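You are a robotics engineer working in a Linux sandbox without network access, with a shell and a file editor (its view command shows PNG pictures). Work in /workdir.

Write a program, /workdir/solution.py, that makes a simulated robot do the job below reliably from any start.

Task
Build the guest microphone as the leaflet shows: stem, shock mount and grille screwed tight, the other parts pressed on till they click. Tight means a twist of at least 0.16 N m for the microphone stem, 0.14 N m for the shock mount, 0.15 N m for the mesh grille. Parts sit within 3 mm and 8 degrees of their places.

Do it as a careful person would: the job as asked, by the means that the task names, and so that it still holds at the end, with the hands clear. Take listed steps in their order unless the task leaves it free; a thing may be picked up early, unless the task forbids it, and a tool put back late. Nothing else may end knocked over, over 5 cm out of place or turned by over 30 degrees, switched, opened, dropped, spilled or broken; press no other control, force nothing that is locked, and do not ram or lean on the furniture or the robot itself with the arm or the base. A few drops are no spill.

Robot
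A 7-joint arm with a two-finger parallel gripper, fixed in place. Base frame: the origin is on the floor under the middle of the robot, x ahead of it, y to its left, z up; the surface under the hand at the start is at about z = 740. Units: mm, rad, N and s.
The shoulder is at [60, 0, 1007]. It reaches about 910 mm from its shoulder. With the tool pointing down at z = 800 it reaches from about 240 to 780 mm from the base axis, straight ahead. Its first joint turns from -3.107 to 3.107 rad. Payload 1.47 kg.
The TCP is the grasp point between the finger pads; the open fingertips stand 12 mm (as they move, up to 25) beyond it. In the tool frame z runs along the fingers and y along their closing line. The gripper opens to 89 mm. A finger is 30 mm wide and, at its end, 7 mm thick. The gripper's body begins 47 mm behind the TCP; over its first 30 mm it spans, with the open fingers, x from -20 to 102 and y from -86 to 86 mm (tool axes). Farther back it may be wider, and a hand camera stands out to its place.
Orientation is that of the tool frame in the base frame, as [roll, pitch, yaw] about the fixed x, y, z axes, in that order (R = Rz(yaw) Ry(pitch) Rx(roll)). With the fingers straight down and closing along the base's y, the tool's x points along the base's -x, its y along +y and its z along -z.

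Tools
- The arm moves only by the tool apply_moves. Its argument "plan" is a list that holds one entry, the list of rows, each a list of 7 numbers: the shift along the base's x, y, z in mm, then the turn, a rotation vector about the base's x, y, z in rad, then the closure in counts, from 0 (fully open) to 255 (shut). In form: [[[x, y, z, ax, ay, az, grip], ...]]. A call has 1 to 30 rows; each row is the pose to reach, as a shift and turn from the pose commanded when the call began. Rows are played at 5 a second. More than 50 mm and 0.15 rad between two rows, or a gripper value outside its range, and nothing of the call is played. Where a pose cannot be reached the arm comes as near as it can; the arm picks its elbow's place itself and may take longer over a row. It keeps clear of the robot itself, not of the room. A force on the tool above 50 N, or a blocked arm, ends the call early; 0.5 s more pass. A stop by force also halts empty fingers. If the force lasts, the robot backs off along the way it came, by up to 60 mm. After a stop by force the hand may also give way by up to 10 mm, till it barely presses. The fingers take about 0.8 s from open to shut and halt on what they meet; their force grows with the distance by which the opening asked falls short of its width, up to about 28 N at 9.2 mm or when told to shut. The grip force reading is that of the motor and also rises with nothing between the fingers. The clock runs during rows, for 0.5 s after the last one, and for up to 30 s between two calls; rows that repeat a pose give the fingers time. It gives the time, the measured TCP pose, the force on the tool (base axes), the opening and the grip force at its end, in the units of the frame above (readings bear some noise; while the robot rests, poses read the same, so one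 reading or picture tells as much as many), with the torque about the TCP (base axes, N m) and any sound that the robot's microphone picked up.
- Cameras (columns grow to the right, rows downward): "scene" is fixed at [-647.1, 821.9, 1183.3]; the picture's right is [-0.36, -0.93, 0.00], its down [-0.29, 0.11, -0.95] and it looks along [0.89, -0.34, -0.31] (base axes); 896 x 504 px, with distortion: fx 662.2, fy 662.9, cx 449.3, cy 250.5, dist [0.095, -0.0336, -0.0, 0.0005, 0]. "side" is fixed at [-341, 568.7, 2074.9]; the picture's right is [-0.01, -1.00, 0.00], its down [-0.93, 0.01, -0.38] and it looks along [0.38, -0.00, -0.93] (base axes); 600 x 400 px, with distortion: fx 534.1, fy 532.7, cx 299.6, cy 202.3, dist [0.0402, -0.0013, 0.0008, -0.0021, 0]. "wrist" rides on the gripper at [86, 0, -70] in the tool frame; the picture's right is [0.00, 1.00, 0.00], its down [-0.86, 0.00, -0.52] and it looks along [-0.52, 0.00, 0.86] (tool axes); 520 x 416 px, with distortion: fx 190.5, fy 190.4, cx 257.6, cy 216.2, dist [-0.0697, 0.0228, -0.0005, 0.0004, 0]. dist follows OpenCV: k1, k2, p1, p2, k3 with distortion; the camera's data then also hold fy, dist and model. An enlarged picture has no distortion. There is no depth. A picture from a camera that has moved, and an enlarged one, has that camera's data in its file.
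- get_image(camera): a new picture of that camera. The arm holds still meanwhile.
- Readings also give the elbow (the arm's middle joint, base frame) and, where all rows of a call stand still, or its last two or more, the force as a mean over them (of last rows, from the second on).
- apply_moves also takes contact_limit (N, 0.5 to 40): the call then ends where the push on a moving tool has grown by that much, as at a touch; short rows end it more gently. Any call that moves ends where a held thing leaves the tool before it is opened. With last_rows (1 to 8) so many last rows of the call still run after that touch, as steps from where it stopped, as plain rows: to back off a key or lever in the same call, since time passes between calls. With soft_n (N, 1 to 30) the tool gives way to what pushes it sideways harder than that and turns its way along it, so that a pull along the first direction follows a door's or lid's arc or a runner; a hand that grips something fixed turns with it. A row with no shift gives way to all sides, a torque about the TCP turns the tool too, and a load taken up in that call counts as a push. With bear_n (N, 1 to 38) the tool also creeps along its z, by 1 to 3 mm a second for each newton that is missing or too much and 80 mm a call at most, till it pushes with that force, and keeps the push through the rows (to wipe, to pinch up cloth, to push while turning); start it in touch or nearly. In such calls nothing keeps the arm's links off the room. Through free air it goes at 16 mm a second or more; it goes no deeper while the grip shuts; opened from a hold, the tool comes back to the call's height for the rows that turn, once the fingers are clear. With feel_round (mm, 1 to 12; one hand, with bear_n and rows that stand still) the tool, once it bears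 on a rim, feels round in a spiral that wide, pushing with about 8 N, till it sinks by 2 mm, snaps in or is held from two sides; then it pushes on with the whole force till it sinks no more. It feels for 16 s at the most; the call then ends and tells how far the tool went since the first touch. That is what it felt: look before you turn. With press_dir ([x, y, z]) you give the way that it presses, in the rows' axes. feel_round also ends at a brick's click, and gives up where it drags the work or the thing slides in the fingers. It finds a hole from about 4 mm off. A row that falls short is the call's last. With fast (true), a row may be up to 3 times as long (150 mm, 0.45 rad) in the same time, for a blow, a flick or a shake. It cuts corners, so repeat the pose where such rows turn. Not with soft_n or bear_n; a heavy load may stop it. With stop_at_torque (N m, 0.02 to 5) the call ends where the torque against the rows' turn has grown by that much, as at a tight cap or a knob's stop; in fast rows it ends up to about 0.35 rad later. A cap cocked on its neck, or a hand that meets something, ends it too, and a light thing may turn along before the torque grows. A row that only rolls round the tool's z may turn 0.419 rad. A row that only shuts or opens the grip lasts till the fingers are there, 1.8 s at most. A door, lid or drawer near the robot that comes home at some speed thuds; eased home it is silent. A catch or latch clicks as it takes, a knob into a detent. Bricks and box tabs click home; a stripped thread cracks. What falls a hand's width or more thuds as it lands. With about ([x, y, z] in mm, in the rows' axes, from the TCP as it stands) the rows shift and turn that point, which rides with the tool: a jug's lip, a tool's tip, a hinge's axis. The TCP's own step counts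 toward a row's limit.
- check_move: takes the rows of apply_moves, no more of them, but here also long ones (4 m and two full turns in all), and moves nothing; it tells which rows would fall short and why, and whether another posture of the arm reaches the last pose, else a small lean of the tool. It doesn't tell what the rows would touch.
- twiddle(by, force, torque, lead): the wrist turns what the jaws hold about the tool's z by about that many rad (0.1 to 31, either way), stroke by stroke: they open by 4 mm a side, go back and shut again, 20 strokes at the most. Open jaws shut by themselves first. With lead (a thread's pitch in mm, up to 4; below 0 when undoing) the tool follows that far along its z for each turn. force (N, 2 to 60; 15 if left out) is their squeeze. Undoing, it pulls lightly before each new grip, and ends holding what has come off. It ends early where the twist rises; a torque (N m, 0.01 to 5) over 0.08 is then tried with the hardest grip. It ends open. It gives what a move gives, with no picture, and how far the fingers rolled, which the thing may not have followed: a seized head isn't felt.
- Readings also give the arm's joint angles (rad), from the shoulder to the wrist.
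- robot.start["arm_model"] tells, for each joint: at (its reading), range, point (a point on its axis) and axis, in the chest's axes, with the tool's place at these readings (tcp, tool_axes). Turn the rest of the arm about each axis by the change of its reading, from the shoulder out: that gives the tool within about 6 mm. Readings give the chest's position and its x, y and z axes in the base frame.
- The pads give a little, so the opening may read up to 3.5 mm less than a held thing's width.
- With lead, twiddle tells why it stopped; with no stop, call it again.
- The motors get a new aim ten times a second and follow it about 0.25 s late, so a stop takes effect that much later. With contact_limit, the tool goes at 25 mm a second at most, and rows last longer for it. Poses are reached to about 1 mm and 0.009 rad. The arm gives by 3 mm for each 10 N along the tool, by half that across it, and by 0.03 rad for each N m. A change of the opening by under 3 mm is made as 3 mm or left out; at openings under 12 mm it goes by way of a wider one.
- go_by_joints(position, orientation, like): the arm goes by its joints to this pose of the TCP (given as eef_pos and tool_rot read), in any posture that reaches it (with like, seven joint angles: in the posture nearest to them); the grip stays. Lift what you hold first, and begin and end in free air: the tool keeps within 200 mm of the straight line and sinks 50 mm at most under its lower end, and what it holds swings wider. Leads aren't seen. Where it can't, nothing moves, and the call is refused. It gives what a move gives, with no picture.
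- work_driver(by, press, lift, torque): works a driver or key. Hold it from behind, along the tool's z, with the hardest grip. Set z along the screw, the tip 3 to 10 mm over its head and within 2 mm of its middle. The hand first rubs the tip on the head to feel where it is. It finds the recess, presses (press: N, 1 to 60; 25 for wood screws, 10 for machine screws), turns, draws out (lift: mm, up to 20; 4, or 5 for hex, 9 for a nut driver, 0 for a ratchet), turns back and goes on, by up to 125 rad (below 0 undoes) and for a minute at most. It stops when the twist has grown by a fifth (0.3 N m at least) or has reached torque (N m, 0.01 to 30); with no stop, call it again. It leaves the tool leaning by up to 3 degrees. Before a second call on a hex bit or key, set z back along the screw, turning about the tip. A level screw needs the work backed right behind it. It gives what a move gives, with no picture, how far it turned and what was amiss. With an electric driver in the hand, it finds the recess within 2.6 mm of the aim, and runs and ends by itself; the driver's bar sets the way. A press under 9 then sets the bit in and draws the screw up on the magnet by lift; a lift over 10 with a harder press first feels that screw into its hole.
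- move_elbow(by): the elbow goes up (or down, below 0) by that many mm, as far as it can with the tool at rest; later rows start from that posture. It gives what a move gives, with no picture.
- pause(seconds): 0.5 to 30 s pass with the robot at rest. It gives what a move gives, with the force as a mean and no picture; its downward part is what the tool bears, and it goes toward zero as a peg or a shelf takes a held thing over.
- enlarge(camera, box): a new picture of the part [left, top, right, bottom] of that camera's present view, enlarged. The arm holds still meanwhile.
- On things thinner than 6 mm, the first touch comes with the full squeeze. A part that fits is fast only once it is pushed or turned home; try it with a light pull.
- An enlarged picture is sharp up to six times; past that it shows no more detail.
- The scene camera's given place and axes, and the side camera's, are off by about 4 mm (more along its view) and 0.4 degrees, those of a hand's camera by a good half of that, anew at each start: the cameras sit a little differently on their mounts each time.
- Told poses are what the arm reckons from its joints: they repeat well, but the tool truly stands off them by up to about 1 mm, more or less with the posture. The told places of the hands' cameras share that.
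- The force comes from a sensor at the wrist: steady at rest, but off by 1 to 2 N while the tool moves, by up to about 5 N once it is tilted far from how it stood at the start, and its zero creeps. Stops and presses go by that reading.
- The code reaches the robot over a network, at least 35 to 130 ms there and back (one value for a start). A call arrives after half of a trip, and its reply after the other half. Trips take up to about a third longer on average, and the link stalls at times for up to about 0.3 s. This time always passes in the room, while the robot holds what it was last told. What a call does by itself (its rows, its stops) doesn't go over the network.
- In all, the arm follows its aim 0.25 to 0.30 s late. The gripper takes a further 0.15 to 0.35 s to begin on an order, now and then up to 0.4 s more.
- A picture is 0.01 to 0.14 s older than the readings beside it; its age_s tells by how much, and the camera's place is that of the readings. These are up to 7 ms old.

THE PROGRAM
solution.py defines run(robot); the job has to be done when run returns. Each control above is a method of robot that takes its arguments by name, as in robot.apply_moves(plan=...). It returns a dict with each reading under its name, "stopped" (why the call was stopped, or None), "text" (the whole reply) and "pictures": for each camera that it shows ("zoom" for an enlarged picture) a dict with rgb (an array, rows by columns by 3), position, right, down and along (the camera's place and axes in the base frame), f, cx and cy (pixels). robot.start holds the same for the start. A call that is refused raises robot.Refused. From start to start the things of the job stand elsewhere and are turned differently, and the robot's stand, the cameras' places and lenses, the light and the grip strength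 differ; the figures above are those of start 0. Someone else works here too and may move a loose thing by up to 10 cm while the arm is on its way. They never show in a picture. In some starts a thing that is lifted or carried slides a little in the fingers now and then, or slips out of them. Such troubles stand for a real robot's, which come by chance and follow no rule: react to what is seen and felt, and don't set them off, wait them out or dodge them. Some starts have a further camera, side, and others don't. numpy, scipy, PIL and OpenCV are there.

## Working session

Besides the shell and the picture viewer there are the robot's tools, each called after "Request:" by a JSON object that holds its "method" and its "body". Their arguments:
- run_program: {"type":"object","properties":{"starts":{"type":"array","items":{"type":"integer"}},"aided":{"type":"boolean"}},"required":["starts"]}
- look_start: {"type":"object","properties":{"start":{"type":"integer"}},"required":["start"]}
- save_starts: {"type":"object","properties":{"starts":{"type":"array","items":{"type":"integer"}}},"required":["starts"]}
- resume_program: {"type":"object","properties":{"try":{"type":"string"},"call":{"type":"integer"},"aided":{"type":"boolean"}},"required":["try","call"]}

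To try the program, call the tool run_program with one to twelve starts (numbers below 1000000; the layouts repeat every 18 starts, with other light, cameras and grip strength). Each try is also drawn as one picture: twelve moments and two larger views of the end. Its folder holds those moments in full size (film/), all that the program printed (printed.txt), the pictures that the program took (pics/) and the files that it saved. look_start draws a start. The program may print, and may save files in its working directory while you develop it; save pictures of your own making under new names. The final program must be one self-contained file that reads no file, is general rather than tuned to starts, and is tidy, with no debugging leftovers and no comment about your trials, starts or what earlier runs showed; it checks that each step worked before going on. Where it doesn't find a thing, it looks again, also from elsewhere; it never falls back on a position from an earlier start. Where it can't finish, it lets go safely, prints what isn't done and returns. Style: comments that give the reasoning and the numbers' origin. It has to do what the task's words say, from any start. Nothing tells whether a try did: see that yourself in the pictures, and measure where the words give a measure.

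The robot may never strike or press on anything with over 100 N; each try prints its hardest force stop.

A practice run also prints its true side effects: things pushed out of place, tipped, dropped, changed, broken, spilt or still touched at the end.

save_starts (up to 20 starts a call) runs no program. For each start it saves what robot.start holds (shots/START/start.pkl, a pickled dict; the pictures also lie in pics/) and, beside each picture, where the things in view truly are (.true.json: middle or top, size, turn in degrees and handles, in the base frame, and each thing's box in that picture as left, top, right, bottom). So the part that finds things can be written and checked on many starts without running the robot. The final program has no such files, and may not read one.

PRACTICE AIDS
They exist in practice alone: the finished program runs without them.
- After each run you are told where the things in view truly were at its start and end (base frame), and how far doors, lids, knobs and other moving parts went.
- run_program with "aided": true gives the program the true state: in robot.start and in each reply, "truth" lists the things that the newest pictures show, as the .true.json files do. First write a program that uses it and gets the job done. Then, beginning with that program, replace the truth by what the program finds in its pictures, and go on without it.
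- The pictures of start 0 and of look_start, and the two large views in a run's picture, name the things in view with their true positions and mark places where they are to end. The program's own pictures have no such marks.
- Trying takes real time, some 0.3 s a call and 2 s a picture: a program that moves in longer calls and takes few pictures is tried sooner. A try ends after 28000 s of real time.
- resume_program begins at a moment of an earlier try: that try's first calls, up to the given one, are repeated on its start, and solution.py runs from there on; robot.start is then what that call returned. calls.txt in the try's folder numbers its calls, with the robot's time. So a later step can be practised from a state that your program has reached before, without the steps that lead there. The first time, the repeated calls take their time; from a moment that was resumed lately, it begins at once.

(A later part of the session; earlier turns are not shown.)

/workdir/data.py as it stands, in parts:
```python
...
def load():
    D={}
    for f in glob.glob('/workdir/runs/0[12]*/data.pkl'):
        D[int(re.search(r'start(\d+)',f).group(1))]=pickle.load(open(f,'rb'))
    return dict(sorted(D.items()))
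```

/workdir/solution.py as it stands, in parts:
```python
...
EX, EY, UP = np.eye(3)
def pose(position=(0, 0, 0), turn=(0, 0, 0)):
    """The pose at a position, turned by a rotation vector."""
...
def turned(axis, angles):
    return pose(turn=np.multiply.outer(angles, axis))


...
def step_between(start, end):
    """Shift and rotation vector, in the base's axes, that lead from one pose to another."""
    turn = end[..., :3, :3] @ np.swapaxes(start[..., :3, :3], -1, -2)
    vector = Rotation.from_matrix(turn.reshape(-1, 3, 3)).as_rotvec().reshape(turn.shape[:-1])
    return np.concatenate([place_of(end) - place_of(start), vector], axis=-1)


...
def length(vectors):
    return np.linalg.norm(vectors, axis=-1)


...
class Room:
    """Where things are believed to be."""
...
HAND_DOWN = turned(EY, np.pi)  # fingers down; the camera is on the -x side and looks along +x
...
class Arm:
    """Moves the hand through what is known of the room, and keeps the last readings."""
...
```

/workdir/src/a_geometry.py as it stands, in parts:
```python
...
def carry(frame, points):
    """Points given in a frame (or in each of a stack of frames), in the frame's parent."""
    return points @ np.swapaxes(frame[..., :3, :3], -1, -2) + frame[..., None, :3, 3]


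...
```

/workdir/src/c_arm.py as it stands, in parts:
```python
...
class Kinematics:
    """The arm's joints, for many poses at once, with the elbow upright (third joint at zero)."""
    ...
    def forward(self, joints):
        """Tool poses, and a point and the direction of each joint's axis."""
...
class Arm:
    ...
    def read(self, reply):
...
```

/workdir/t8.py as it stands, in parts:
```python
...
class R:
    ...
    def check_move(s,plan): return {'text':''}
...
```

```bash
cd /workdir && grep -v "^  #" runs/021_start11/log.txt | cut -c1-200 | head -120
```

```text
advance microphone stem cpu=0
survey  cpu=0
  spot 1.18 microphone foot c=[464.8  80.3 763. ] tilt=0.0 err=[-0.2  0.3  0. ] true tilt=0 yaw=-89.8/-90.0
  spot 0.87 leaflet c=[688.3  97.6 872.8] tilt=0.0
  spot 0.74 pop screen c=[477.7 320.4 857. ] tilt=0.9 err=[ 2.7  0.4 -0. ] true tilt=0 yaw=-91.8/-90.0
  spot 1.08 foam cover c=[ 399.1 -173.6  775.1] tilt=13.9 err=[-0.9  0.4  0.1] true tilt=0
  spot 1.21 microphone body c=[436.3 -54.4 770.7] tilt=93.1 err=[-1.7  1.6  3.7] true tilt=90
  spot 1.12 microphone capsule c=[300.6 103.4 759.4] tilt=2.3 err=[-1.4  1.4  2.4] true tilt=0
  spot 1.27 shock mount c=[322.8 309.7 771.5] tilt=0.9 err=[-2.2  1.7  3.5] true tilt=0
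  spot 1.10 mesh grille c=[ 526.2 -113.5  770.9] tilt=0.3 err=[-1.8  0.5  1.9] true tilt=0
  spot 0.92 microphone stem c=[365.4  95.8 756.1] tilt=95.6 err=[-0.6 -2.2 -2.9] true tilt=96
  = microphone foot c=[466.2  80.2 763. ] tilt=0.0 err=[1.2 0.2 0. ] true tilt=0 yaw=-89.9/-90.0
  = leaflet c=[693.   96.5 872.8] tilt=0.0
  = pop screen's holder c=[479.2 321.  754. ] tilt=0.9
  = microphone stem c=[363.5  95.7 760.2] tilt=97.3 err=[-2.5 -2.3  1.2] true tilt=96
  = shock mount c=[325.  308.4 771.1] tilt=0.2 err=[-0.   0.4  3.1] true tilt=0
  = microphone body c=[438.9 -55.2 768.5] tilt=92.3 err=[0.9 0.8 1.5] true tilt=90
  = microphone capsule c=[302.2 102.  756.7] tilt=2.4 err=[ 0.2 -0.  -0.3] true tilt=0
  = mesh grille c=[ 528.8 -113.   769.9] tilt=0.1 err=[0.8 1.  0.9] true tilt=0
  = foam cover c=[ 400.3 -171.5  777.3] tilt=6.5 err=[0.3 2.5 2.3] true tilt=0
  = pop screen c=[475.6 320.8 857. ] tilt=0.1 err=[ 0.6  0.8 -0. ] true tilt=0 yaw=-90.2/-90.0
  correction [ 1.75 -1.45  2.46 -1.49  2.52 -6.13]
inspect microphone stem cpu=15
  inspect True 1.05 microphone stem c=[367.4  97.2 759.9] tilt=95.5 err=[ 1.4 -0.8  0.9] true tilt=96
pick microphone stem cpu=16
approach microphone stem cpu=16
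  approach slant=65 lean=31 hold=[-14.5    0.    26.43]
  check True 0.52 pic 86 microphone stem c=[367.1  98.  759.8] tilt=95.6 err=[ 1.1 -0.   0.8] true tilt=96
insert microphone stem cpu=16
  check True 0.71 pic 95 microphone foot c=[466.7  80.5 763. ] tilt=0.0 err=[1.7 0.5 0. ] true tilt=0 yaw=-89.9/-90.0
  hold True 0.57 pic 94 moved [-0.57  0.27 -0.93  0.02 -1.5   0.04] microphone stem c=[467.   52.7 854.9] tilt=1.8 err=[ 1.   0.7 -1.1] true tilt=0
  check True 0.77 pic 94 microphone foot c=[466.7  80.6 763. ] tilt=0.0 err=[1.7 0.6 0. ] true tilt=0 yaw=-89.9/-90.0
  hold True 0.66 pic 98 moved [ 0.53  0.16 -0.06  0.01  1.04  0.02] microphone stem c=[467.   52.3 822.4] tilt=1.0 err=[1.  0.3 0.4] true tilt=1
  check True 0.52 pic 98 microphone foot c=[466.9  80.7 763. ] tilt=0.0 err=[1.9 0.7 0. ] true tilt=0 yaw=-89.9/-90.0
  inserted over_seat=3.9
screw microphone stem cpu=17
  check True 0.67 pic 107 microphone stem c=[466.7  52.1 803.5] tilt=0.2 err=[1.7 0.1 0.5] true tilt=0
  check True 0.62 pic 151 microphone stem c=[467.   52.6 800.2] tilt=0.1 err=[1.  0.6 1.2] true tilt=0
advance shock mount cpu=17
inspect shock mount cpu=17
  inspect True 1.35 shock mount c=[326.1 308.2 768.6] tilt=0.3 err=[1.1 0.2 0.6] true tilt=0
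pick shock mount cpu=19
approach shock mount cpu=19
  approach slant=0 lean=0 hold=[-0.    0.   33.23]
  check True 0.83 pic 164 shock mount c=[326.2 307.8 768.6] tilt=0.2 err=[ 1.2 -0.2  0.6] true tilt=0
insert shock mount cpu=19
  check True 0.62 pic 173 microphone foot c=[466.9  80.3 763. ] tilt=0.0 err=[0.9 0.3 0. ] true tilt=0 yaw=-89.8/-90.0
  hold True 0.82 pic 172 moved [ 0.59  0.06 -0.44  0.02  0.26 -0.  ] shock mount c=[466.7  52.5 900.8] tilt=0.2 err=[ 1.7 -0.5  0.8] true tilt=0
  check True 0.68 pic 172 microphone stem c=[466.8  51.7 799. ] tilt=0.0 err=[ 0.8 -0.3  0. ] true tilt=0
  hold True 0.76 pic 176 moved [-0.09 -0.03  0.24  0.   -0.19  0.  ] shock mount c=[467.4  51.1 868. ] tilt=0.1 err=[ 1.4 -0.9  1. ] true tilt=0
  check True 0.67 pic 176 microphone stem c=[467.   51.5 799. ] tilt=0.0 err=[ 1.  -0.5  0. ] true tilt=0
  inserted over_seat=4.9
screw shock mount cpu=19
  check True 0.83 pic 216 shock mount c=[467.6  51.7 846.8] tilt=0.3 err=[ 1.6 -0.3  0.8] true tilt=0
advance microphone body cpu=19
inspect microphone body cpu=19
  inspect False 0.08 microphone body c=[438.9 -55.2 768.5] tilt=92.3 err=[ 78.9 -71.2   1.5] true tilt=90
survey  cpu=21
  spot 1.14 microphone foot c=[468.6  79.4 763. ] tilt=0.0 err=[ 2.6 -0.6  0. ] true tilt=0 yaw=-89.6/-90.0
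  spot 1.25 leaflet c=[692.7  97.1 872.8] tilt=0.0
  spot 0.39 pop screen None
  spot 1.59 foam cover c=[ 402.6 -175.3  775.4] tilt=0.6 err=[ 2.6 -1.3  0.4] true tilt=0
  spot 1.16 microphone body c=[362.3  14.6 766.7] tilt=90.0 err=[ 2.3 -1.4 -0.3] true tilt=90
  spot 1.20 microphone capsule c=[304.2 101.1 757.3] tilt=3.8 err=[ 2.2 -0.9  0.3] true tilt=0
  spot 1.10 mesh grille c=[ 533.1 -114.3  769.6] tilt=5.2 err=[ 5.1 -0.3  0.6] true tilt=0
  = microphone foot c=[468.6  79.4 763. ] tilt=0.0 err=[ 2.6 -0.6  0. ] true tilt=0 yaw=-89.6/-90.0
  = leaflet c=[692.7  97.1 872.8] tilt=0.0
  = pop screen's holder c=[479.2 321.  754. ] tilt=0.9
  = microphone stem c=[468.8  51.4 799. ] tilt=0.0 err=[ 2.8 -0.6  0. ] true tilt=0
  = shock mount c=[468.8  51.4 846. ] tilt=0.0 err=[ 2.8 -0.6  0. ] true tilt=0
  = microphone body c=[362.3  14.6 766.7] tilt=90.0 err=[ 2.3 -1.4 -0.3] true tilt=90
  = microphone capsule c=[304.2 101.1 757.3] tilt=3.8 err=[ 2.2 -0.9  0.3] true tilt=0
  = mesh grille c=[ 533.1 -114.3  769.6] tilt=5.2 err=[ 5.1 -0.3  0.6] true tilt=0
  = foam cover c=[ 402.6 -175.3  775.4] tilt=0.6 err=[ 2.6 -1.3  0.4] true tilt=0
  correction [ 1.75 -1.45  2.46 -1.49  2.52 -6.13]
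inspect microphone body cpu=27
  inspect True 1.28 microphone body c=[361.7  14.9 767.4] tilt=90.0 err=[ 1.7 -1.1  0.4] true tilt=90
pick microphone body cpu=28
approach microphone body cpu=28
  approach slant=65 lean=27 hold=[-52.57   0.    43.19]
  check True 0.69 pic 250 microphone body c=[362.   14.8 767.3] tilt=89.9 err=[ 2.  -1.2  0.3] true tilt=90
insert microphone body cpu=28
  check True 0.54 pic 259 microphone foot c=[468.2  78.9 763. ] tilt=0.0 err=[ 2.2 -1.1  0. ] true tilt=0 yaw=-90.3/-90.0
  hold True 0.60 pic 258 moved [-1.97  0.86  0.43 -0.02 -0.63 -0.04] microphone body c=[470.7  50.8 958.9] tilt=0.5 err=[ 0.7 -0.2 -0.1] true tilt=0
  check True 0.80 pic 258 shock mount c=[467.5  50.  846. ] tilt=0.0 err=[ 1.5 -2.   0. ] true tilt=0
  hold True 0.68 pic 262 moved [ 0.37  0.57  0.53 -0.02  0.22 -0.04] microphone body c=[467.5  50.4 927.8] tilt=0.1 err=[ 1.5 -0.6 -0.2] true tilt=1
  check True 0.78 pic 262 shock mount c=[467.7  50.2 846. ] tilt=0.0 err=[ 1.7 -1.8  0. ] true tilt=0
  inserted over_seat=1.7
press microphone body cpu=29
  check True 0.68 pic 271 microphone body c=[468.1  51.  889.2] tilt=0.3 err=[ 2.1 -0.  -1.8] true tilt=0
  check True 0.69 pic 279 microphone body c=[467.7  50.7 887.2] tilt=0.5 err=[ 1.7 -1.3 -2.8] true tilt=0
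advance microphone capsule cpu=29
inspect microphone capsule cpu=29
  inspect True 1.32 microphone capsule c=[303.3 101.8 757.3] tilt=0.6 err=[ 1.3 -0.2  0.3] true tilt=0
pick microphone capsule cpu=30
approach microphone capsule cpu=30
  approach slant=0 lean=1 hold=[-0.    0.   28.94]
  check True 0.79 pic 293 microphone capsule c=[303.6 101.6 757.3] tilt=0.6 err=[ 1.6 -0.4  0.3] true tilt=0
insert microphone capsule cpu=30
  check True 0.71 pic 302 microphone foot c=[467.2  79.8 763. ] tilt=0.0 err=[ 1.2 -0.2  0. ] true tilt=0 yaw=-90.0/-90.0
  hold True 0.92 pic 301 moved [ 0.66  0.3  -0.94 -0.   -0.65 -0.  ] microphone capsule c=[468.7  48.9 993.5] tilt=0.6 err=[ 1.7 -1.1  1.5] true tilt=1
  check True 0.69 pic 301 microphone body c=[467.7  51.4 889.5] tilt=0.0 err=[ 1.7 -0.6 -0.5] true tilt=0
  hold True 0.93 pic 305 moved [ 0.33  0.13  0.02 -0.   -0.12 -0.  ] microphone capsule c=[467.9  51.7 960.4] tilt=0.4 err=[ 1.9 -0.3  1.4] true tilt=0
  check True 0.65 pic 305 microphone body c=[467.6  51.4 889.5] tilt=0.0 err=[ 1.6 -0.6 -0.5] true tilt=0
  inserted over_seat=2.9
press microphone capsule cpu=31
  check True 0.83 pic 320 microphone capsule c=[467.9  50.8 943.6] tilt=0.2 err=[ 1.9 -1.2  1.6] true tilt=0
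  check True 0.84 pic 329 microphone capsule c=[467.6  51.2 940.8] tilt=0.1 err=[ 1.6 -0.8  0.8] true tilt=0
advance mesh grille cpu=31
inspect mesh grille cpu=31
  inspect True 1.12 mesh grille c=[ 530.8 -114.3  769. ] tilt=0.4 err=[ 2.8 -0.3 -0. ] true tilt=0
pick mesh grille cpu=32
approach mesh grille cpu=32
  approach slant=0 lean=0 hold=[-0.    0.   37.56]
  check True 0.63 pic 342 mesh grille c=[ 530.4 -114.3  769. ] tilt=0.5 err=[ 2.4 -0.3  0. ] true tilt=0
insert mesh grille cpu=32
  check True 0.79 pic 351 microphone foot c=[467.1  80.3 763. ] tilt=0.0 err=[1.1 0.3 0. ] true tilt=0 yaw=-90.0/-90.0
  hold True 0.64 pic 350 moved [ 0.57  0.69 -1.03 -0.02 -0.23 -0.  ] mesh grille c=[ 468.2   51.2 1019.1] tilt=0.4 err=[2.2 1.2 1.1] true tilt=1
  check True 0.67 pic 350 microphone capsule c=[467.4  51.6 940. ] tilt=0.0 err=[ 1.4 -0.4 -0. ] true tilt=0
  hold True 0.66 pic 354 moved [ 0.16  0.21 -0.07 -0.    0.01 -0.  ] mesh grille c=[467.3  52.  984.9] tilt=0.5 err=[2.3 2.  0.9] true tilt=0
```

```bash
cd /workdir && ls shots/0 shots/0/pics shots/11/pics; python - <<'E'
import pickle,cv2,numpy as np
ims=[]
for s in (0,11,1,2,3,4):
    d=pickle.load(open(f'shots/{s}/start.pkl','rb'))
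    print(s,{k:(v['position']) for k,v in d['pictures'].items()},d['joint angles'])
    ims.append(cv2.resize(d['pictures']['scene']['rgb'][:,:,::-1],(640,360)))
cv2.imwrite('v/a.jpg',np.vstack([np.hstack(ims[i:i+2]) for i in (0,2,4)]))
E
```

```text
shots/0:
pics
start.pkl

shots/0/pics:
000_scene.json
000_scene.png
000_scene.true.json
000_side.json
000_side.png
000_side.true.json
000_wrist.json
000_wrist.png
000_wrist.true.json

shots/11/pics:
000_scene.json
000_scene.png
000_scene.true.json
000_side.json
000_side.png
000_side.true.json
000_wrist.json
000_wrist.png
000_wrist.true.json
0 {'scene': array([-647.1,  821.9, 1183.3]), 'wrist': array([ -56. ,  372.9, 1131.8]), 'side': array([-341. ,  568.7, 2074.9])} [1.628, -0.358, 0.017, 2.128, 0.007, 1.372, -1.497]
11 {'scene': array([  21.7,  752.7, 1131.1]), 'wrist': array([ 314.2,  354.2, 1131.9]), 'side': array([ 396.8,  -66. , 1732.9])} [0.782, 0.038, 0.026, 1.726, 0.0, 1.377, -2.334]
1 {'scene': array([-362.9,  992.3, 1253.6]), 'wrist': array([  69.4,  413.5, 1179.7]), 'side': array([ 127.9,  259. , 1786.9])} [1.339, -0.171, 0.005, 1.819, 0.002, 1.496, -1.798]
2 {'scene': array([ 665.1, -162.6, 1213. ]), 'wrist': array([ 119.1,  386. , 1173.5]), 'side': array([ 333.1,  510. , 1763.2])} [1.204, -0.216, 0.009, 1.88, 0.002, 1.478, -1.929]
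3 {'scene': array([-230.8, 1062.8, 1287.9]), 'wrist': array([ 359.4,  177.4, 1146. ]), 'side': array([ 598.7, -124.6, 1718.3])} [1.484, -0.319, -0.895, 1.918, -0.25, 1.433, -2.494]
4 {'scene': array([-231.9,  753.8, 1171.9]), 'wrist': array([ 327.6,  337.2, 1136.4]), 'side': array([ 609.7,  419.5, 1740.8])} [0.73, 0.033, 0.031, 1.719, -0.002, 1.389, -2.381]
```

View /workdir/v/a.jpg

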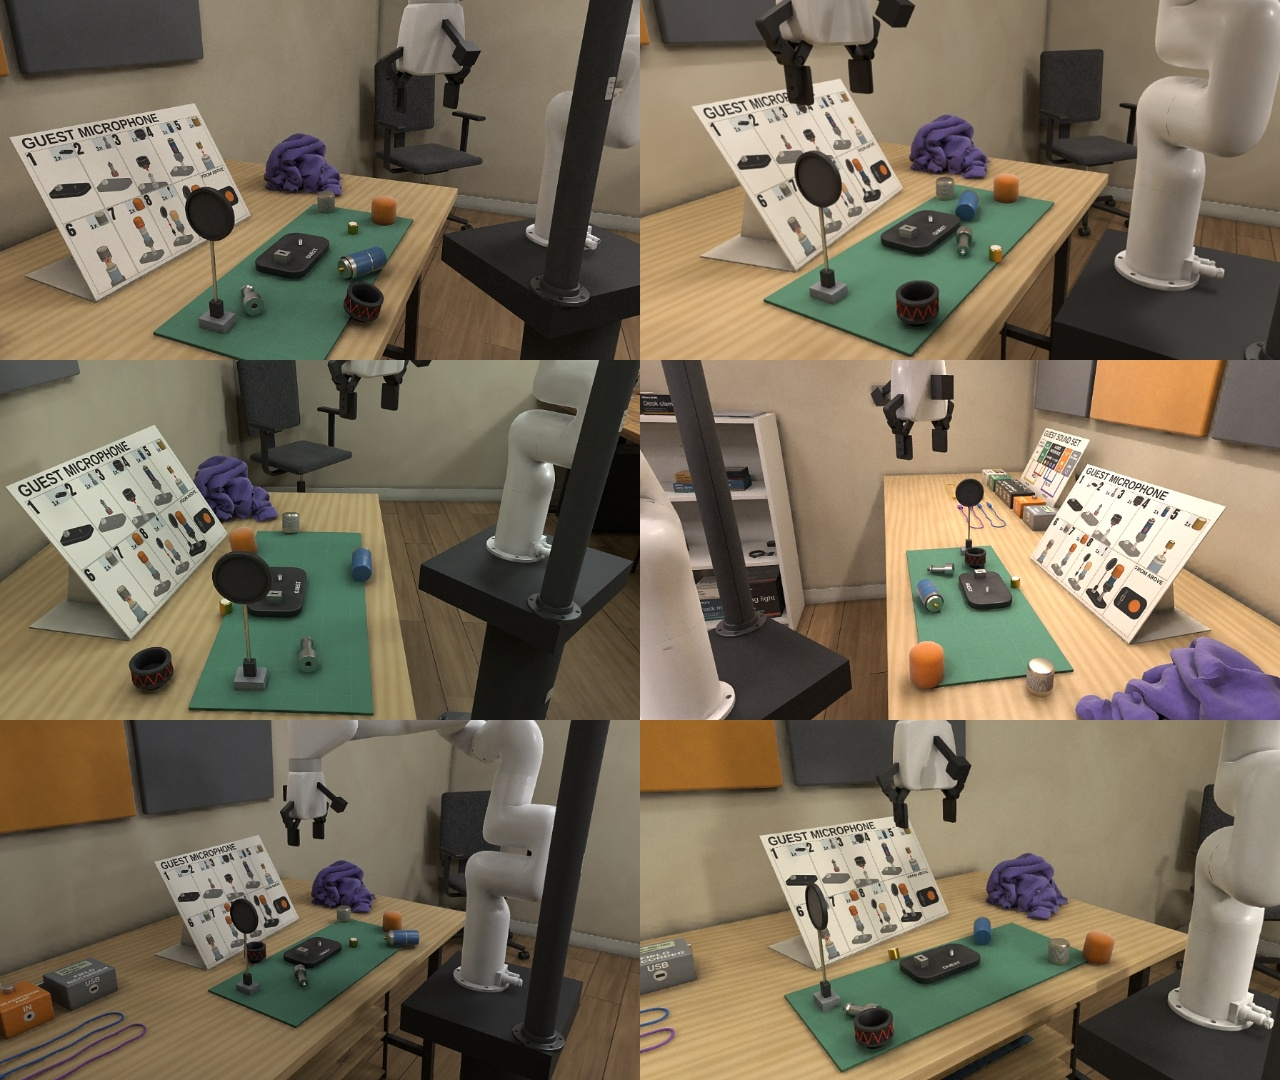

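```bash
cd /workdir && cat dev.py | head -30; python - <<'E'
import pickle,cv2,numpy as np
exec(open('src/a_geometry.py').read()); exec(open('src/b_things.py').read()); exec(open('src/c_arm.py').read())
np.set_printoptions(precision=1,suppress=True)
def ray(s,u,v):
    p=pickle.load(open(f'shots/{s}/start.pkl','rb'))['pictures']['scene']
    h,w=p['rgb'].shape[:2]
    u,v=u/640*w,v/360*h
    K=np.array([[p['f'],0,p['cx']],[0,p['f'],p['cy']],[0,0,1]])
    x,y=cv2.undistortPoints(np.array([[[u,v]]],float),K,np.array(p['dist']))[0,0]
    return np.array(p['position']),x*np.array(p['right'])+y*np.array(p['down'])+np.array(p['along'])
for s,u,v in [(0,561,293),(1,549,608-360),(2,739-640,625-360),(3,541,1040-720)]:
    o,d=ray(s,u,v); print(s,o+d*(745-o[2])/d[2])
d=pickle.load(open('shots/0/start.pkl','rb'))
K=Kinematics(d)
q=np.array([[1.85,0.86,-0.37,1.16,-0.14,1.62,1.81],[1.93,0.62,-0.09,1.36,-0.93,1.77,2.14],[1.99,0.66,-0.73,1.84,0.57,0.87,2.7],[1.96,0.58,-0.28,1.54,-0.88,1.57,2.16],[1.96,0.36,-0.21,2.05,-0.14,0.31,0.34]])
t,p,a=K.forward(q)
for i in range(len(q)):
    print(q[i]); print(p[i][2:].tolist().__len__(), p[i][2:].round(), 'cam',carry(t[i],np.array([[86,0,-70.]])))
E
```

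```text
import glob,time,pickle
exec(''.join(open(f).read() for f in sorted(glob.glob('/workdir/src/[a-z]_*.py'))))
from data import load
from mont import mont
np.set_printoptions(precision=2,suppress=True,linewidth=170)
def draw(view,rgb,things,others=(),scale=1):
    im=cv2.resize((255*(rgb[:,:,::-1]/255)**0.75).astype(np.uint8),None,fx=scale,fy=scale,interpolation=cv2.INTER_CUBIC)
    for t in things:
        if t.pose is None: continue
        c=visible_edges(t,view,others)
        for u in (view.pixels(carry(t.pose,t.shape.edges[c]))+0.5)*scale-0.5:
            if np.abs(u).max()<5000: cv2.circle(im,tuple((u*8).round().astype(int)),6,(0,0,255),-1,cv2.LINE_AA,3)
    return im
SH={'microphone stem':STEM_SHAPE,'shock mount':MOUNT_SHAPE,'microphone body':BODY_SHAPE,'microphone capsule':CAPSULE_SHAPE,'mesh grille':GRILLE_SHAPE,'foam cover':FOAM_SHAPE,'pop screen':SCREEN_SHAPE,'microphone foot':FOOT_SHAPE}
0 [-117.4  179.3  745. ]
1 [-94.4 185.  745. ]
2 [-98.8 158.8 745. ]
3 [-108.8  167.3  745. ]
[ 1.9  0.9 -0.4  1.2 -0.1  1.6  1.8]
5 [[  -1.  214. 1198.]
 [   8.  250. 1161.]
 [  16.  595. 1097.]
 [  16.  595. 1097.]
 [  61.  621.  985.]] cam [[166.9 575.6 961.9]]
[ 1.9  0.6 -0.1  1.4 -0.9  1.8  2.1]
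5 [[   0.  160. 1245.]
 [ -10.  201. 1215.]
 [-104.  533. 1151.]
 [-104.  533. 1151.]
 [ -23.  583. 1073.]] cam [[  83.8  562.7 1117.7]]
[ 2.   0.7 -0.7  1.8  0.6  0.9  2.7]
5 [[ -13.  164. 1238.]
 [   6.  207. 1214.]
 [ 140.  481. 1041.]
 [ 140.  481. 1041.]
 [ 182.  544.  944.]] cam [[168.7 458.6 864.4]]
[ 2.   0.6 -0.3  1.5 -0.9  1.6  2.2]
5 [[  -1.  149. 1252.]
 [  -4.  193. 1224.]
 [ -39.  526. 1119.]
 [ -39.  526. 1119.]
 [  43.  574. 1039.]] cam [[ 149.3  550.7 1083.2]]
[ 2.   0.4 -0.2  2.  -0.1  0.3  0.3]
5 [[  21.   96. 1281.]
 [  13.  144. 1263.]
 [ -28.  430. 1063.]
 [ -28.  430. 1063.]
 [ -50.  537. 1005.]] cam [[-48.2 648.6 970.6]]
```

```bash
cd /workdir && cat > exp.sh <<'E'
#!/bin/bash
cd /workdir; cat src/[a-z]_*.py $1 > solution.py; python -m py_compile solution.py
E
chmod +x exp.sh; cat > x1.py <<'E'
def run(robot):
    np.set_printoptions(precision=2,suppress=True,linewidth=200)
    room=Room(); arm=Arm(robot,room)
    def show(tag):
        r=arm.reply; print(tag,np.array(r['eef_pos']),np.array(r['joint angles']),'el',np.array(r['elbow']),(r['stopped'] or '')[:200])
    def at(az,r=520,z=1050,roll=0): return pose((60+r*np.cos(az),r*np.sin(az),z))@turned(UP,az+roll)@HAND_DOWN
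    def go(t,n=None):
        s=step_between(arm.tool,t); n=n or int(max(length(s[:3])/40,length(s[3:])/0.1))+1
        for k in range(0,n,20):
            s=step_between(arm.tool,t); m=n-k
            rows=[[*map(float,s*(i+1)/m),0] for i in range(min(m,20))]
            arm.read(robot.apply_moves(plan=[rows]))
            if arm.reply['stopped']: break
    def chk(t):
        print('  check',robot.check_move(plan=[[[*map(float,step_between(arm.tool,t)),0]]])['text'][:260])
    for r in (520,660):
        go(at(1.5,r)); show('start')
        arm.read(robot.move_elbow(by=60)); show('elbow up')
        for az in np.arange(1.7,2.31,0.1):
            if az>1.85: chk(at(az,r))
            go(at(az,r),4); show(f'az {az:.1f}')
            if arm.reply['stopped']: break
        go(at(1.5,r)); show('back')
        arm.read(robot.move_elbow(by=60)); show('elbow up'); print(arm.reply['text'][:200])
        go(at(2.1,r),8); show('fast 2.1')
        go(at(1.5,r)); show('back')
    go(at(1.5)); arm.read(robot.move_elbow(by=60)); show('elbow up')
    q=arm.joints.copy(); like=q+[-0.4,0,0.45,0,-0.15,0,-0.05]
    t=arm.reply['time_s']
    arm.read(robot.go_by_joints(position=arm.reply['eef_pos'],orientation=arm.reply['tool_rot'],like=list(map(float,like)))); show('like'); print(arm.reply['time_s']-t,arm.reply['text'][:200])
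    for az in np.arange(1.8,2.41,0.15):
        go(at(az),4); show(f'az {az:.2f}')
        if arm.reply['stopped']: break
    go(at(1.7)); arm.read(robot.move_elbow(by=60)); show('elbow up')
    arm.read(robot.move_elbow(by=-15)); show('elbow down')
    arm.read(robot.move_elbow(by=-15)); show('elbow down')
E
./exp.sh x1.py
```

```text
(no output)
```

Request:
{"method": "run_program", "body": {"starts": [0], "aided": true}}

```text
start 0: the program ran to its end; ended at 68 s after 48 calls; force stops 0; side effects: none; picture: runs/022_start0/film.png
truly, at the start (base frame, mm): microphone stem middle [41.0, 680.0, 759.0], turned -1.0 degrees; shock mount middle [-55.0, 522.0, 765.0], turned -155.0 degrees; microphone body middle [64.0, 468.0, 767.0], turned 21.0 degrees; microphone capsule middle [233.0, 404.0, 757.0], turned -137.0 degrees; mesh grille middle [377.0, 409.0, 769.0], turned -71.0 degrees; foam cover middle [268.0, 308.0, 775.0], turned 138.0 degrees; pop screen middle [4.0, 739.0, 857.0], turned -45.0 degrees; green work board middle [138.0, 534.0, 751.0], turned -45.0 degrees; microphone foot middle [166.0, 562.0, 763.0], turned -45.0 degrees
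truly, at the end (base frame, mm): microphone stem middle [41.0, 680.0, 759.0], turned -1.0 degrees; shock mount middle [-55.0, 522.0, 765.0], turned -155.0 degrees; microphone body middle [64.0, 468.0, 767.0], turned 21.0 degrees; microphone capsule middle [233.0, 404.0, 757.0], turned -137.0 degrees; mesh grille middle [377.0, 409.0, 769.0], turned -71.0 degrees; foam cover middle [268.0, 308.0, 775.0], turned 138.0 degrees; pop screen middle [4.0, 739.0, 857.0], turned -45.0 degrees; green work board middle [138.0, 534.0, 751.0], turned -45.0 degrees; microphone foot middle [166.0, 562.0, 763.0], turned -45.0 degrees
 the last pose from here; it does with the tool turned by [0.209, 0.157, 0.0] rad about the base axes)
az 2.2 [-245.5  579.8 1049.1] [ 1.86  0.93  0.75  0.51 -0.59  1.81 -2.99] el [ -47.1  237.2 1152. ] 
  check would fall short: row 1 (row 1: the arm would meet the robot's body; short by 70.0 mm and 0.122 rad; no clear posture reaches the last pose from here; it does with the tool turned by [0.192, 0.175, 0.0] rad about the base axes)
az 2.3 [-245.5  580.  1049.3] [ 1.86  0.93  0.76  0.5  -0.61  1.81 -2.99] el [ -46.9  236.8 1151.2] stopped in row 1: the arm was blocked (arm near the robot's body); the commanded pose is now the measured one
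back [ 105.5  656.7 1050.9] [ 1.38  0.99  0.68  0.34 -0.59  1.86 -3.04] el [  77.1  269.  1132.9] 
elbow up [ 105.4  656.7 1051.2] [ 1.38  0.99  0.68  0.35 -0.59  1.86 -3.04] el [  77.   269.  1133.9] 
time_s: 44.8
eef_pos: [105.4, 656.7, 1051.2]
tool_rot: [-3.14, 0.01, -1.635]
force: [0.0, 0.1, -0.1]
moment: [0.0, 0.0, -0.01]
gripper_width: 88.8
gripper_force: 0.1
joint angles: [1.384, 0.99, 0.684,
fast 2.1 [-242.6  577.7 1048.6] [ 1.85  0.92  0.72  0.53 -0.56  1.81 -2.99] el [ -45.1  237.  1154. ] 
back [ 107.2  656.6 1049.7] [ 1.37  0.96  0.61  0.41 -0.51  1.83 -3.03] el [  83.9  264.8 1141. ] 
elbow up [  96.8  520.3 1050.4] [ 0.68  0.24  0.93  1.61 -0.19  1.4  -3.01] el [ 110.1   94.9 1285. ] 
like [  98.   520.2 1050.6] [ 0.45  0.38  1.27  1.6  -0.37  1.44 -2.89] el [ 148.1   98.8 1273.9] 
1.2999999999999972 time_s: 53.8
eef_pos: [98.0, 520.2, 1050.6]
tool_rot: [-3.134, -0.005, -1.64]
force: [0.0, 0.2, 0.3]
moment: [-0.02, -0.01, 0.0]
gripper_width: 88.8
gripper_force: 0.0
joint angles: [0.454, 0.375, 1.2
az 1.80 [ -59.4  506.9 1049.7] [ 0.72  0.41  1.33  1.61 -0.39  1.44 -2.86] el [ 122.9  122.1 1271. ] 
az 1.95 [-131.6  482.6 1049.7] [ 0.84  0.41  1.36  1.62 -0.41  1.44 -2.85] el [ 106.9  130.  1270.9] 
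az 2.10 [-203.1  448.6 1050.7] [ 0.99  0.43  1.37  1.61 -0.43  1.45 -2.84] el [  89.1  139.  1269. ] 
az 2.25 [-266.3  404.3 1049.9] [ 1.13  0.45  1.39  1.61 -0.44  1.46 -2.83] el [  70.   144.2 1266.9] 
az 2.40 [-323.4  351.8 1049.9] [ 1.27  0.53  1.47  1.6  -0.53  1.49 -2.77] el [  56.1  160.9 1256.9] 
elbow up [  -8.6  515.7 1050. ] [ 0.69  0.31  1.18  1.62 -0.29  1.41 -2.93] el [ 112.   105.9 1280.2] 
elbow down [  -8.7  515.6 1050.2] [ 0.59  0.45  1.4   1.62 -0.45  1.45 -2.82] el [ 143.9  118.  1267.1] 
elbow down [  -8.9  515.8 1050.1] [ 0.56  0.55  1.49  1.61 -0.55  1.5  -2.76] el [ 163.1  127.  1256. ]
```

```bash
cd /workdir && head -42 runs/022_start0/printed.txt | grep -v "^\(time_s\|eef_pos\|tool_rot\|force\|moment\|gripper\|joint\)" | cut -c1-260
```

```text
start [  96.4  518.8 1050.4] [ 0.81  0.18  0.76  1.64 -0.13  1.37 -3.05] el [  95.9   91.  1288.1] 
elbow up [  96.8  518.6 1049.9] [ 0.82  0.18  0.76  1.64 -0.13  1.37 -3.05] el [  95.9   91.  1288.1] 
az 1.7 [  -6.1  516.1 1049.3] [ 0.94  0.21  0.86  1.62 -0.16  1.38 -3.03] el [  83.9  100.1 1285.9] 
az 1.8 [ -58.1  506.5 1050.3] [ 0.99  0.21  0.91  1.63 -0.17  1.38 -3.02] el [  76.2  101.  1286.8] 
  check every row is in reach
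az 1.9 [-108.6  491.7 1050.2] [ 1.06  0.23  0.95  1.62 -0.19  1.39 -3.01] el [  70.   105.1 1286. ] 
  check every row is in reach
az 2.0 [-156.1  473.  1050.2] [ 1.12  0.24  1.    1.62 -0.2   1.39 -2.99] el [  63.   106.9 1285. ] 
  check every row is in reach
az 2.1 [-203.4  449.5 1050.4] [ 1.19  0.26  1.04  1.62 -0.22  1.39 -2.98] el [  55.1  109.1 1283.9] 
  check every row is in reach
az 2.2 [-246.1  419.9 1049.5] [ 1.18  0.3   1.19  1.63 -0.28  1.4  -2.94] el [  55.   117.  1281.1] 
  check every row is in reach
az 2.3 [-285.9  387.7 1050.2] [ 1.19  0.42  1.37  1.62 -0.41  1.44 -2.85] el [  60.8  139.9 1269.9] 
back [  96.   518.7 1049.9] [ 0.38  0.48  1.42  1.61 -0.47  1.47 -2.81] el [ 172.   100.9 1264. ] 
elbow up [  95.6  518.2 1049.5] [ 0.53  0.28  1.13  1.62 -0.26  1.4  -2.96] el [ 125.1   93.  1282. ] 
fast 2.1 [-202.2  450.3 1050.6] [ 1.04  0.37  1.27  1.61 -0.36  1.43 -2.88] el [  77.   129.  1275.2] 
back [  96.2  517.7 1050.7] [ 0.5   0.28  1.15  1.64 -0.25  1.39 -2.97] el [ 125.   90. 1283.] 
start [ 106.8  657.2 1048.9] [ 1.36  1.    0.81  0.35 -0.7   1.87 -3.01] el [  77.1  268.9 1133.9] 
elbow up [ 106.4  657.1 1050.2] [ 1.35  0.99  0.81  0.38 -0.69  1.86 -3.  ] el [  81.1  266.  1138.1] 
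az 1.7 [   9.   654.7 1048.9] [ 1.53  1.    0.71  0.34 -0.61  1.87 -3.03] el [  36.9  268.9 1133.1] 
az 1.8 [ -77.8  642.4 1049.3] [ 1.65  0.98  0.7   0.37 -0.59  1.86 -3.03] el [   5.   261.9 1137. ] 
  check every row is in reach
az 1.9 [-144.9  624.9 1050.9] [ 1.79  1.    0.64  0.31 -0.56  1.87 -3.05] el [ -28.8  256.  1130.1] 
  check would fall short: row 1 (row 1: the arm would meet the robot's body; short by 19.0 mm and 0.035 rad; no clear posture reaches the last pose from here; it does with the tool turned by [0.175, 0.489, 0.0] rad about the base axes)
az 2.0 [-196.4  605.3 1048.9] [ 1.84  0.95  0.58  0.41 -0.48  1.83 -3.04] el [ -39.   247.  1141.2] 
  check would fall short: row 1 (row 1: the arm would meet the robot's body; short by 46.0 mm and 0.07 rad; no clear posture reaches the last pose from here; it does with the tool turned by [0.227, 0.14, 0.0] rad about the base axes)
az 2.1 [-229.3  589.6 1048.7] [ 1.9   0.96  0.6   0.4  -0.5   1.84 -3.03] el [ -54.   240.9 1140. ] 
  check would fall short: row 1 (row 1: the arm would meet the robot's body; short by 95.0 mm and 0.157 rad; no clear posture reaches the last pose from here; it does with the tool turned by [0.209, 0.157, 0.0] rad about the base axes)
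az 2.2 [-245.5  579.8 1049.1] [ 1.86  0.93  0.75  0.51 -0.59  1.81 -2.99] el [ -47.1  237.2 1152. ] 
  check would fall short: row 1 (row 1: the arm would meet the robot's body; short by 70.0 mm and 0.122 rad; no clear posture reaches the last pose from here; it does with the tool turned by [0.192, 0.175, 0.0] rad about the base axes)
az 2.3 [-245.5  580.  1049.3] [ 1.86  0.93  0.76  0.5  -0.61  1.81 -2.99] el [ -46.9  236.8 1151.2] stopped in row 1: the arm was blocked (arm near the robot's body); the commanded pose is now the measured one
back [ 105.5  656.7 1050.9] [ 1.38  0.99  0.68  0.34 -0.59  1.86 -3.04] el [  77.1  269.  1132.9] 
elbow up [ 105.4  656.7 1051.2] [ 1.38  0.99  0.68  0.35 -0.59  1.86 -3.04] el [  77.   269.  1133.9] 
```

```bash
cd /workdir && awk '/advance foam/{f=1} f' runs/021_start11/log.txt | cut -c1-250 | head -40; awk '/press microphone body/{f=1} /advance mesh/{f=0} f' runs/021_start11/log.txt | grep "^  #" | cut -c1-250 | grep "bear_n\|contact"
```

```text
advance foam cover cpu=33
inspect foam cover cpu=33
  #395 t=515.8 n=13 [ -44.43 -238.92 -147.78    0.      0.     -0.8   103.72]  -> [421.2, -187.0, 881.5] w=52.8 F=[-0.2, -0.5, 0.5] Mz=0.0 q=[-0.29 -0.09 -0.19  2.4  -0.02  0.83  0.06]  
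  #398 t=518.0 n=7 [-56.1   92.81   7.91  -0.    -0.01   0.52 103.72]  -> [365.4, -93.8, 889.3] w=52.8 F=[-0.1, -0.6, 0.1] Mz=0.0 q=[-0.17 -0.42 -0.12  2.68 -0.07  0.87 -0.24]  
  #401 t=521.0 n=11 [-53.47 -90.36  -0.13   0.01   0.    -1.05 103.72]  -> [312.3, -184.8, 889.1] w=52.8 F=[0.1, -0.4, 0.3] Mz=0.01 q=[-0.49 -0.44 -0.14  2.7  -0.07  0.88  0.46]  
  inspect True 1.33 foam cover c=[ 402.7 -174.8  773.3] tilt=0.3 err=[ 1.7 -0.8 -1.7] true tilt=0
pick foam cover cpu=34
approach foam cover cpu=34
  #403 t=523.2 n=1 [ 0.    0.    0.    0.    0.    0.   42.98]  -> [312.5, -184.8, 889.2] w=73.5 F=[0.0, -0.3, 0.4] Mz=0.01 q=[-0.49 -0.44 -0.14  2.7  -0.07  0.88  0.46]  
  #405 t=524.8 n=4 [ 90.     9.59 -23.27  -0.     0.     0.05  42.98]  -> [402.6, -175.1, 866.3] w=73.5 F=[-0.4, -0.4, 0.2] Mz=0.0 q=[-0.4  -0.13 -0.07  2.5  -0.01  0.78  0.54]  
  approach slant=0 lean=0 hold=[-0.    0.   51.23]
  check True 0.75 pic 406 foam cover c=[ 402.2 -174.8  773.3] tilt=0.3 err=[ 1.2 -0.8 -1.7] true tilt=0
  #407 t=526.1 n=3 [ -0.55  -0.16 -10.37   0.01  -0.01   0.01  42.98]  -> [401.8, -175.7, 855.8] w=73.5 F=[-0.4, -0.4, 0.3] Mz=0.02 q=[-0.4  -0.11 -0.07  2.51 -0.    0.74  0.52]  
  #408 t=528.9 n=3 [  0.32   0.72 -53.87   0.     0.    -0.    42.98] {'contact_limit': 3.5} -> [401.6, -174.8, 801.4] w=73.5 F=[-0.1, -0.5, 0.4] Mz=0.01 q=[-0.4   0.03 -0.08  2.56  0.02  0.56  0.5 ]  
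  #409 t=530.1 n=3 [ 0.53 -0.15 -5.47  0.    0.   -0.   42.98] {'contact_limit': 3.5} -> [402.5, -174.4, 796.3] w=73.5 F=[-0.3, -0.4, 0.4] Mz=0.02 q=[-0.4   0.04 -0.07  2.56  0.02  0.54  0.5 ]  
  #410 t=531.7 n=1 [ 0.    0.    0.    0.    0.    0.   97.42]  -> [402.6, -174.5, 796.5] w=55.3 F=[-0.5, -0.5, 1.0] Mz=0.01 q=[-0.4   0.04 -0.07  2.56  0.02  0.54  0.51]  
  #411 t=532.9 n=3 [ 0.    0.   30.    0.    0.    0.   97.42]  -> [402.3, -174.4, 826.6] w=54.7 F=[-0.4, -0.5, 0.0] Mz=0.0 q=[-0.4  -0.04 -0.08  2.54  0.01  0.64  0.52]  
insert foam cover cpu=34
  #413 t=536.3 n=13 [ 64.93 226.07 238.2   -0.01   0.     0.6   97.42]  -> [467.5, 51.6, 1065.1] w=54.7 F=[0.0, -0.4, 0.2] Mz=0.01 q=[-0.1  -0.24  0.2   2.01  0.05  1.37  0.47]  
  check True 0.72 pic 415 microphone foot c=[467.5  80.  763. ] tilt=0.0 err=[0.5 0.  0. ] true tilt=0 yaw=-90.0/-90.0
  hold True 0.69 pic 414 moved [-2.09  0.19  0.85 -0.02 -2.21  0.  ] foam cover c=[ 466.7   51.8 1041.1] tilt=2.2 err=[ 0.7  0.8 -2.9] true tilt=1
  check True 0.50 pic 414 mesh grille c=[467.8  51.6 944.5] tilt=0.0 err=[ 0.8 -0.4 -0.5] true tilt=0
  #417 t=537.8 n=3 [  0.32   0.15 -32.41  -0.02  -0.04  -0.01  97.42]  -> [467.4, 51.6, 1032.8] w=54.7 F=[-0.2, -0.2, 0.7] Mz=0.02 q=[-0.1  -0.26  0.21  2.13  0.04  1.24  0.48]  
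  hold True 0.67 pic 418 moved [-0.45  0.18  1.42 -0.02 -0.34 -0.  ] foam cover c=[ 467.1   51.4 1007.3] tilt=0.5 err=[ 0.1  0.4 -3.7] true tilt=2
  check True 0.52 pic 418 mesh grille c=[468.1  51.6 944.5] tilt=0.0 err=[ 1.1 -0.4 -0.5] true tilt=0
  #419 t=539.1 n=3 [ 0.84  0.27 -7.67 -0.   -0.01  0.   97.42]  -> [468.7, 52.2, 1025.0] w=54.7 F=[0.1, 0.1, 0.3] Mz=0.02 q=[-0.1  -0.26  0.21  2.15  0.03  1.21  0.49]  
  #420 t=540.3 n=3 [-0.46 -0.33  0.13  0.   -0.    0.   97.42]  -> [467.7, 51.5, 1024.8] w=54.7 F=[0.1, -0.2, 0.1] Mz=0.01 q=[-0.1  -0.27  0.21  2.16  0.04  1.2   0.49]  
  #421 t=542.7 n=30 [  0.54   0.37 -48.17  -0.     0.     0.    97.42] {'contact_limit': 3.5} -> [468.4, 51.7, 1010.7] w=55.3 F=[0.0, -0.3, 2.3] Mz=0.02 q=[-0.09 -0.26  0.21  2.19  0.04  1.16  0.49]  stopped in row 10: the held thing left the tool; t
SETBACK in insert: it slipped out of the fingers
SETBACK in advance: it slipped out of the fingers
back_off  cpu=34
  #422 t=543.9 n=1 [ 0.    0.    0.    0.    0.    0.   62.17]  -> [468.4, 51.6, 1010.6] w=67.3 F=[0.0, -0.2, 0.4] Mz=0.02 q=[-0.09 -0.26  0.21  2.19  0.04  1.16  0.49]  
  #423 t=547.3 n=4 [-3.39  1.14 69.91  0.    0.    0.   62.17] {'contact_limit': 10} -> [465.2, 52.5, 1080.4] w=67.3 F=[-0.3, -0.1, 0.1] Mz=0.01 q=[-0.09 -0.28  0.2   2.01  0.04  1.36  0.49]  
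advance foam cover cpu=34
inspect foam cover cpu=34
  #425 t=548.6 n=3 [ 21.92 -12.91  11.73   0.02   0.05  -0.13  62.17]  -> [486.8, 40.0, 1091.8] w=67.3 F=[-0.4, -0.2, -0.1] Mz=0.02 q=[-0.12 -0.17  0.2   1.87  0.03  1.44  0.59]  
  #428 t=550.9 n=7 [-55.86  92.62   7.42   0.     0.     0.52  62.17]  -> [430.6, 132.7, 1099.6] w=67.3 F=[0.0, -0.4, 0.3] Mz=0.01 q=[ 0.02 -0.29  0.27  1.95  0.08  1.48  0.27]  
  #431 t=553.9 n=11 [-52.82 -90.06  -0.62  -0.    -0.    -1.05  62.17]  -> [378.1, 42.5, 1099.3] w=67.3 F=[-0.3, -0.3, -0.1] Mz=0.01 q=[-0.2  -0.55  0.24  2.15  0.13  1.53  1.04]  
  inspect False 0.66 foam cover c=[468.4  51.5 985.2] tilt=0.4 err=[ 2.4  0.5 30.2] true tilt=0
survey  cpu=35
  #272 t=339.6 n=4 [ -0.1   -0.84 -64.83   0.01  -0.     0.   214.89] {'contact_limit': 3.5} -> [467.6, 49.5, 960.4] w=13.7 F=[-0.4, -0.1, 0.7] Mz=0.0 q=[ 0.38 -0.19 -0.25  2.26 -0.04  1.07 -2.2 ]  
  #273 t=341.4 n=5 [  0.1    0.66  -6.47  -0.01   0.     0.   214.89] {'contact_limit': 3.5} -> [467.7, 50.0, 955.8] w=13.7 F=[-0.3, 0.2, 1.2] Mz=-0.01 q=[ 0.38 -0.19 -0.24  2.27 -0.05  1.05 -2.19]  stopped in row 5: the force on the tool changed by 
  #274 t=343.4 n=7 [  0.     0.     0.     0.     0.     0.   214.89] {'bear_n': 6, 'soft_n': 1} -> [468.6, 50.3, 956.0] w=13.7 F=[-1.1, 0.3, 5.6] Mz=-0.01 q=[ 0.38 -0.18 -0.24  2.27 -0.05  1.06 -2.19]  
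  #275 t=345.4 n=7 [  0.     0.     0.     0.     0.     0.   214.89] {'bear_n': 12, 'soft_n': 1} -> [469.0, 50.7, 955.6] w=13.7 F=[-0.8, 0.0, 10.8] Mz=-0.01 q=[ 0.38 -0.18 -0.24  2.26 -0.05  1.06 -2.19]  
  #276 t=347.4 n=7 [  0.     0.     0.     0.     0.     0.   214.89] {'bear_n': 18, 'soft_n': 1} -> [468.5, 50.3, 954.8] w=13.7 F=[-2.6, -0.3, 17.5] Mz=0.0 q=[ 0.38 -0.17 -0.25  2.26 -0.05  1.06 -2.19] snap 
  #277 t=349.0 n=5 [  0.     0.     0.     0.     0.     0.   214.89] {'bear_n': 1, 'soft_n': 1} -> [466.5, 50.0, 955.0] w=13.7 F=[0.3, 0.7, 2.9] Mz=-0.01 q=[ 0.38 -0.18 -0.24  2.26 -0.05  1.07 -2.19]  
  #295 t=368.9 n=3 [  1.25  -0.17 -54.     0.    -0.    -0.   143.26] {'contact_limit': 3.5} -> [303.7, 102.0, 782.0] w=38.4 F=[-0.6, -0.2, 0.4] Mz=0.0 q=[ 0.09 -0.3   0.38  2.97  0.24  0.45  0.5 ]  
  #296 t=370.1 n=3 [ -0.29  -0.45  -6.8    0.    -0.     0.   143.26] {'contact_limit': 3.5} -> [304.1, 101.6, 775.1] w=38.4 F=[-1.0, -0.1, 0.4] Mz=-0.01 q=[ 0.09 -0.27  0.38  2.98  0.24  0.4   0.49]  
  #308 t=382.1 n=9 [  0.01  -0.02 -12.1   -0.     0.01   0.   255.  ] {'contact_limit': 3.5} -> [466.9, 52.1, 959.9] w=22.8 F=[-0.8, -0.2, 1.2] Mz=0.0 q=[-0.09 -0.2   0.21  2.27  0.04  1.05  0.49]  stopped in row 9: the force on the tool changed by a
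  #309 t=384.1 n=7 [  0.   0.   0.   0.   0.   0. 255.] {'bear_n': 6, 'soft_n': 1} -> [467.1, 52.1, 959.7] w=22.8 F=[-1.1, 0.0, 5.5] Mz=-0.01 q=[-0.09 -0.2   0.21  2.28  0.04  1.05  0.49]  
  #310 t=386.1 n=7 [  0.   0.   0.   0.   0.   0. 255.] {'bear_n': 12, 'soft_n': 1} -> [467.0, 52.2, 959.6] w=22.8 F=[-0.7, -0.4, 11.4] Mz=0.0 q=[-0.09 -0.21  0.21  2.28  0.04  1.04  0.49]  
  #311 t=388.1 n=7 [  0.   0.   0.   0.   0.   0. 255.] {'bear_n': 18, 'soft_n': 1} -> [467.6, 52.1, 959.5] w=22.8 F=[-2.0, 0.0, 17.7] Mz=0.0 q=[-0.09 -0.2   0.21  2.28  0.04  1.04  0.49]  
  #312 t=390.1 n=7 [  0.   0.   0.   0.   0.   0. 255.] {'bear_n': 24, 'soft_n': 1} -> [467.7, 52.0, 954.9] w=22.8 F=[-2.7, -0.9, 23.7] Mz=0.0 q=[-0.09 -0.2   0.21  2.29  0.04  1.02  0.49]  
  #313 t=392.1 n=7 [  0.   0.   0.   0.   0.   0. 255.] {'bear_n': 31, 'soft_n': 1} -> [467.5, 51.8, 954.8] w=22.8 F=[-2.4, 0.3, 30.9] Mz=-0.01 q=[-0.09 -0.2   0.21  2.29  0.04  1.02  0.49]  
  #314 t=393.6 n=5 [  0.   0.   0.   0.   0.   0. 255.] {'bear_n': 1, 'soft_n': 1} -> [466.2, 51.8, 955.3] w=22.8 F=[4.1, 0.2, 0.1] Mz=0.01 q=[-0.09 -0.21  0.21  2.3   0.04  1.02  0.48]  
  #321 t=402.3 n=4 [  0.28   0.23 -64.34   0.     0.     0.   214.89] {'contact_limit': 3.5} -> [467.4, 51.6, 983.8] w=14.1 F=[-0.2, -0.5, 0.4] Mz=0.0 q=[-0.08 -0.21  0.2   2.21  0.04  1.13  0.48]  
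  #322 t=404.5 n=8 [  0.18  -0.17 -10.53   0.     0.     0.   214.89] {'contact_limit': 3.5} -> [467.8, 51.8, 977.8] w=14.1 F=[-0.5, -0.5, 0.9] Mz=0.0 q=[-0.08 -0.21  0.2   2.22  0.04  1.12  0.48]  stopped in row 8: the force on the tool changed by a
  #323 t=406.5 n=7 [  0.     0.     0.     0.     0.     0.   214.89] {'bear_n': 6, 'soft_n': 1} -> [468.3, 51.6, 977.7] w=14.1 F=[-0.8, 0.4, 6.3] Mz=0.01 q=[-0.08 -0.2   0.2   2.22  0.04  1.12  0.48]  
  #324 t=408.5 n=7 [  0.     0.     0.     0.     0.     0.   214.89] {'bear_n': 12, 'soft_n': 1} -> [468.2, 51.7, 977.6] w=14.4 F=[-1.1, -0.5, 11.2] Mz=0.02 q=[-0.08 -0.21  0.2   2.23  0.04  1.11  0.48]  
  #325 t=411.2 n=7 [  0.     0.     0.     0.     0.     0.   214.89] {'bear_n': 18, 'soft_n': 1} -> [467.8, 50.8, 976.5] w=22.0 F=[-1.0, -1.6, 15.7] Mz=0.0 q=[-0.08 -0.2   0.2   2.23  0.04  1.11  0.49]  
  #326 t=413.2 n=7 [  0.     0.     0.     0.     0.     0.   214.89] {'bear_n': 24, 'soft_n': 1} -> [467.5, 50.3, 976.3] w=13.7 F=[-0.5, -0.8, 24.3] Mz=0.01 q=[-0.08 -0.2   0.2   2.23  0.04  1.11  0.48] snap 
  #327 t=414.8 n=5 [  0.     0.     0.     0.     0.     0.   214.89] {'bear_n': 1, 'soft_n': 1} -> [464.4, 49.2, 977.1] w=12.7 F=[-0.2, 0.2, 2.8] Mz=-0.01 q=[-0.08 -0.21  0.19  2.23  0.04  1.13  0.48]  
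```

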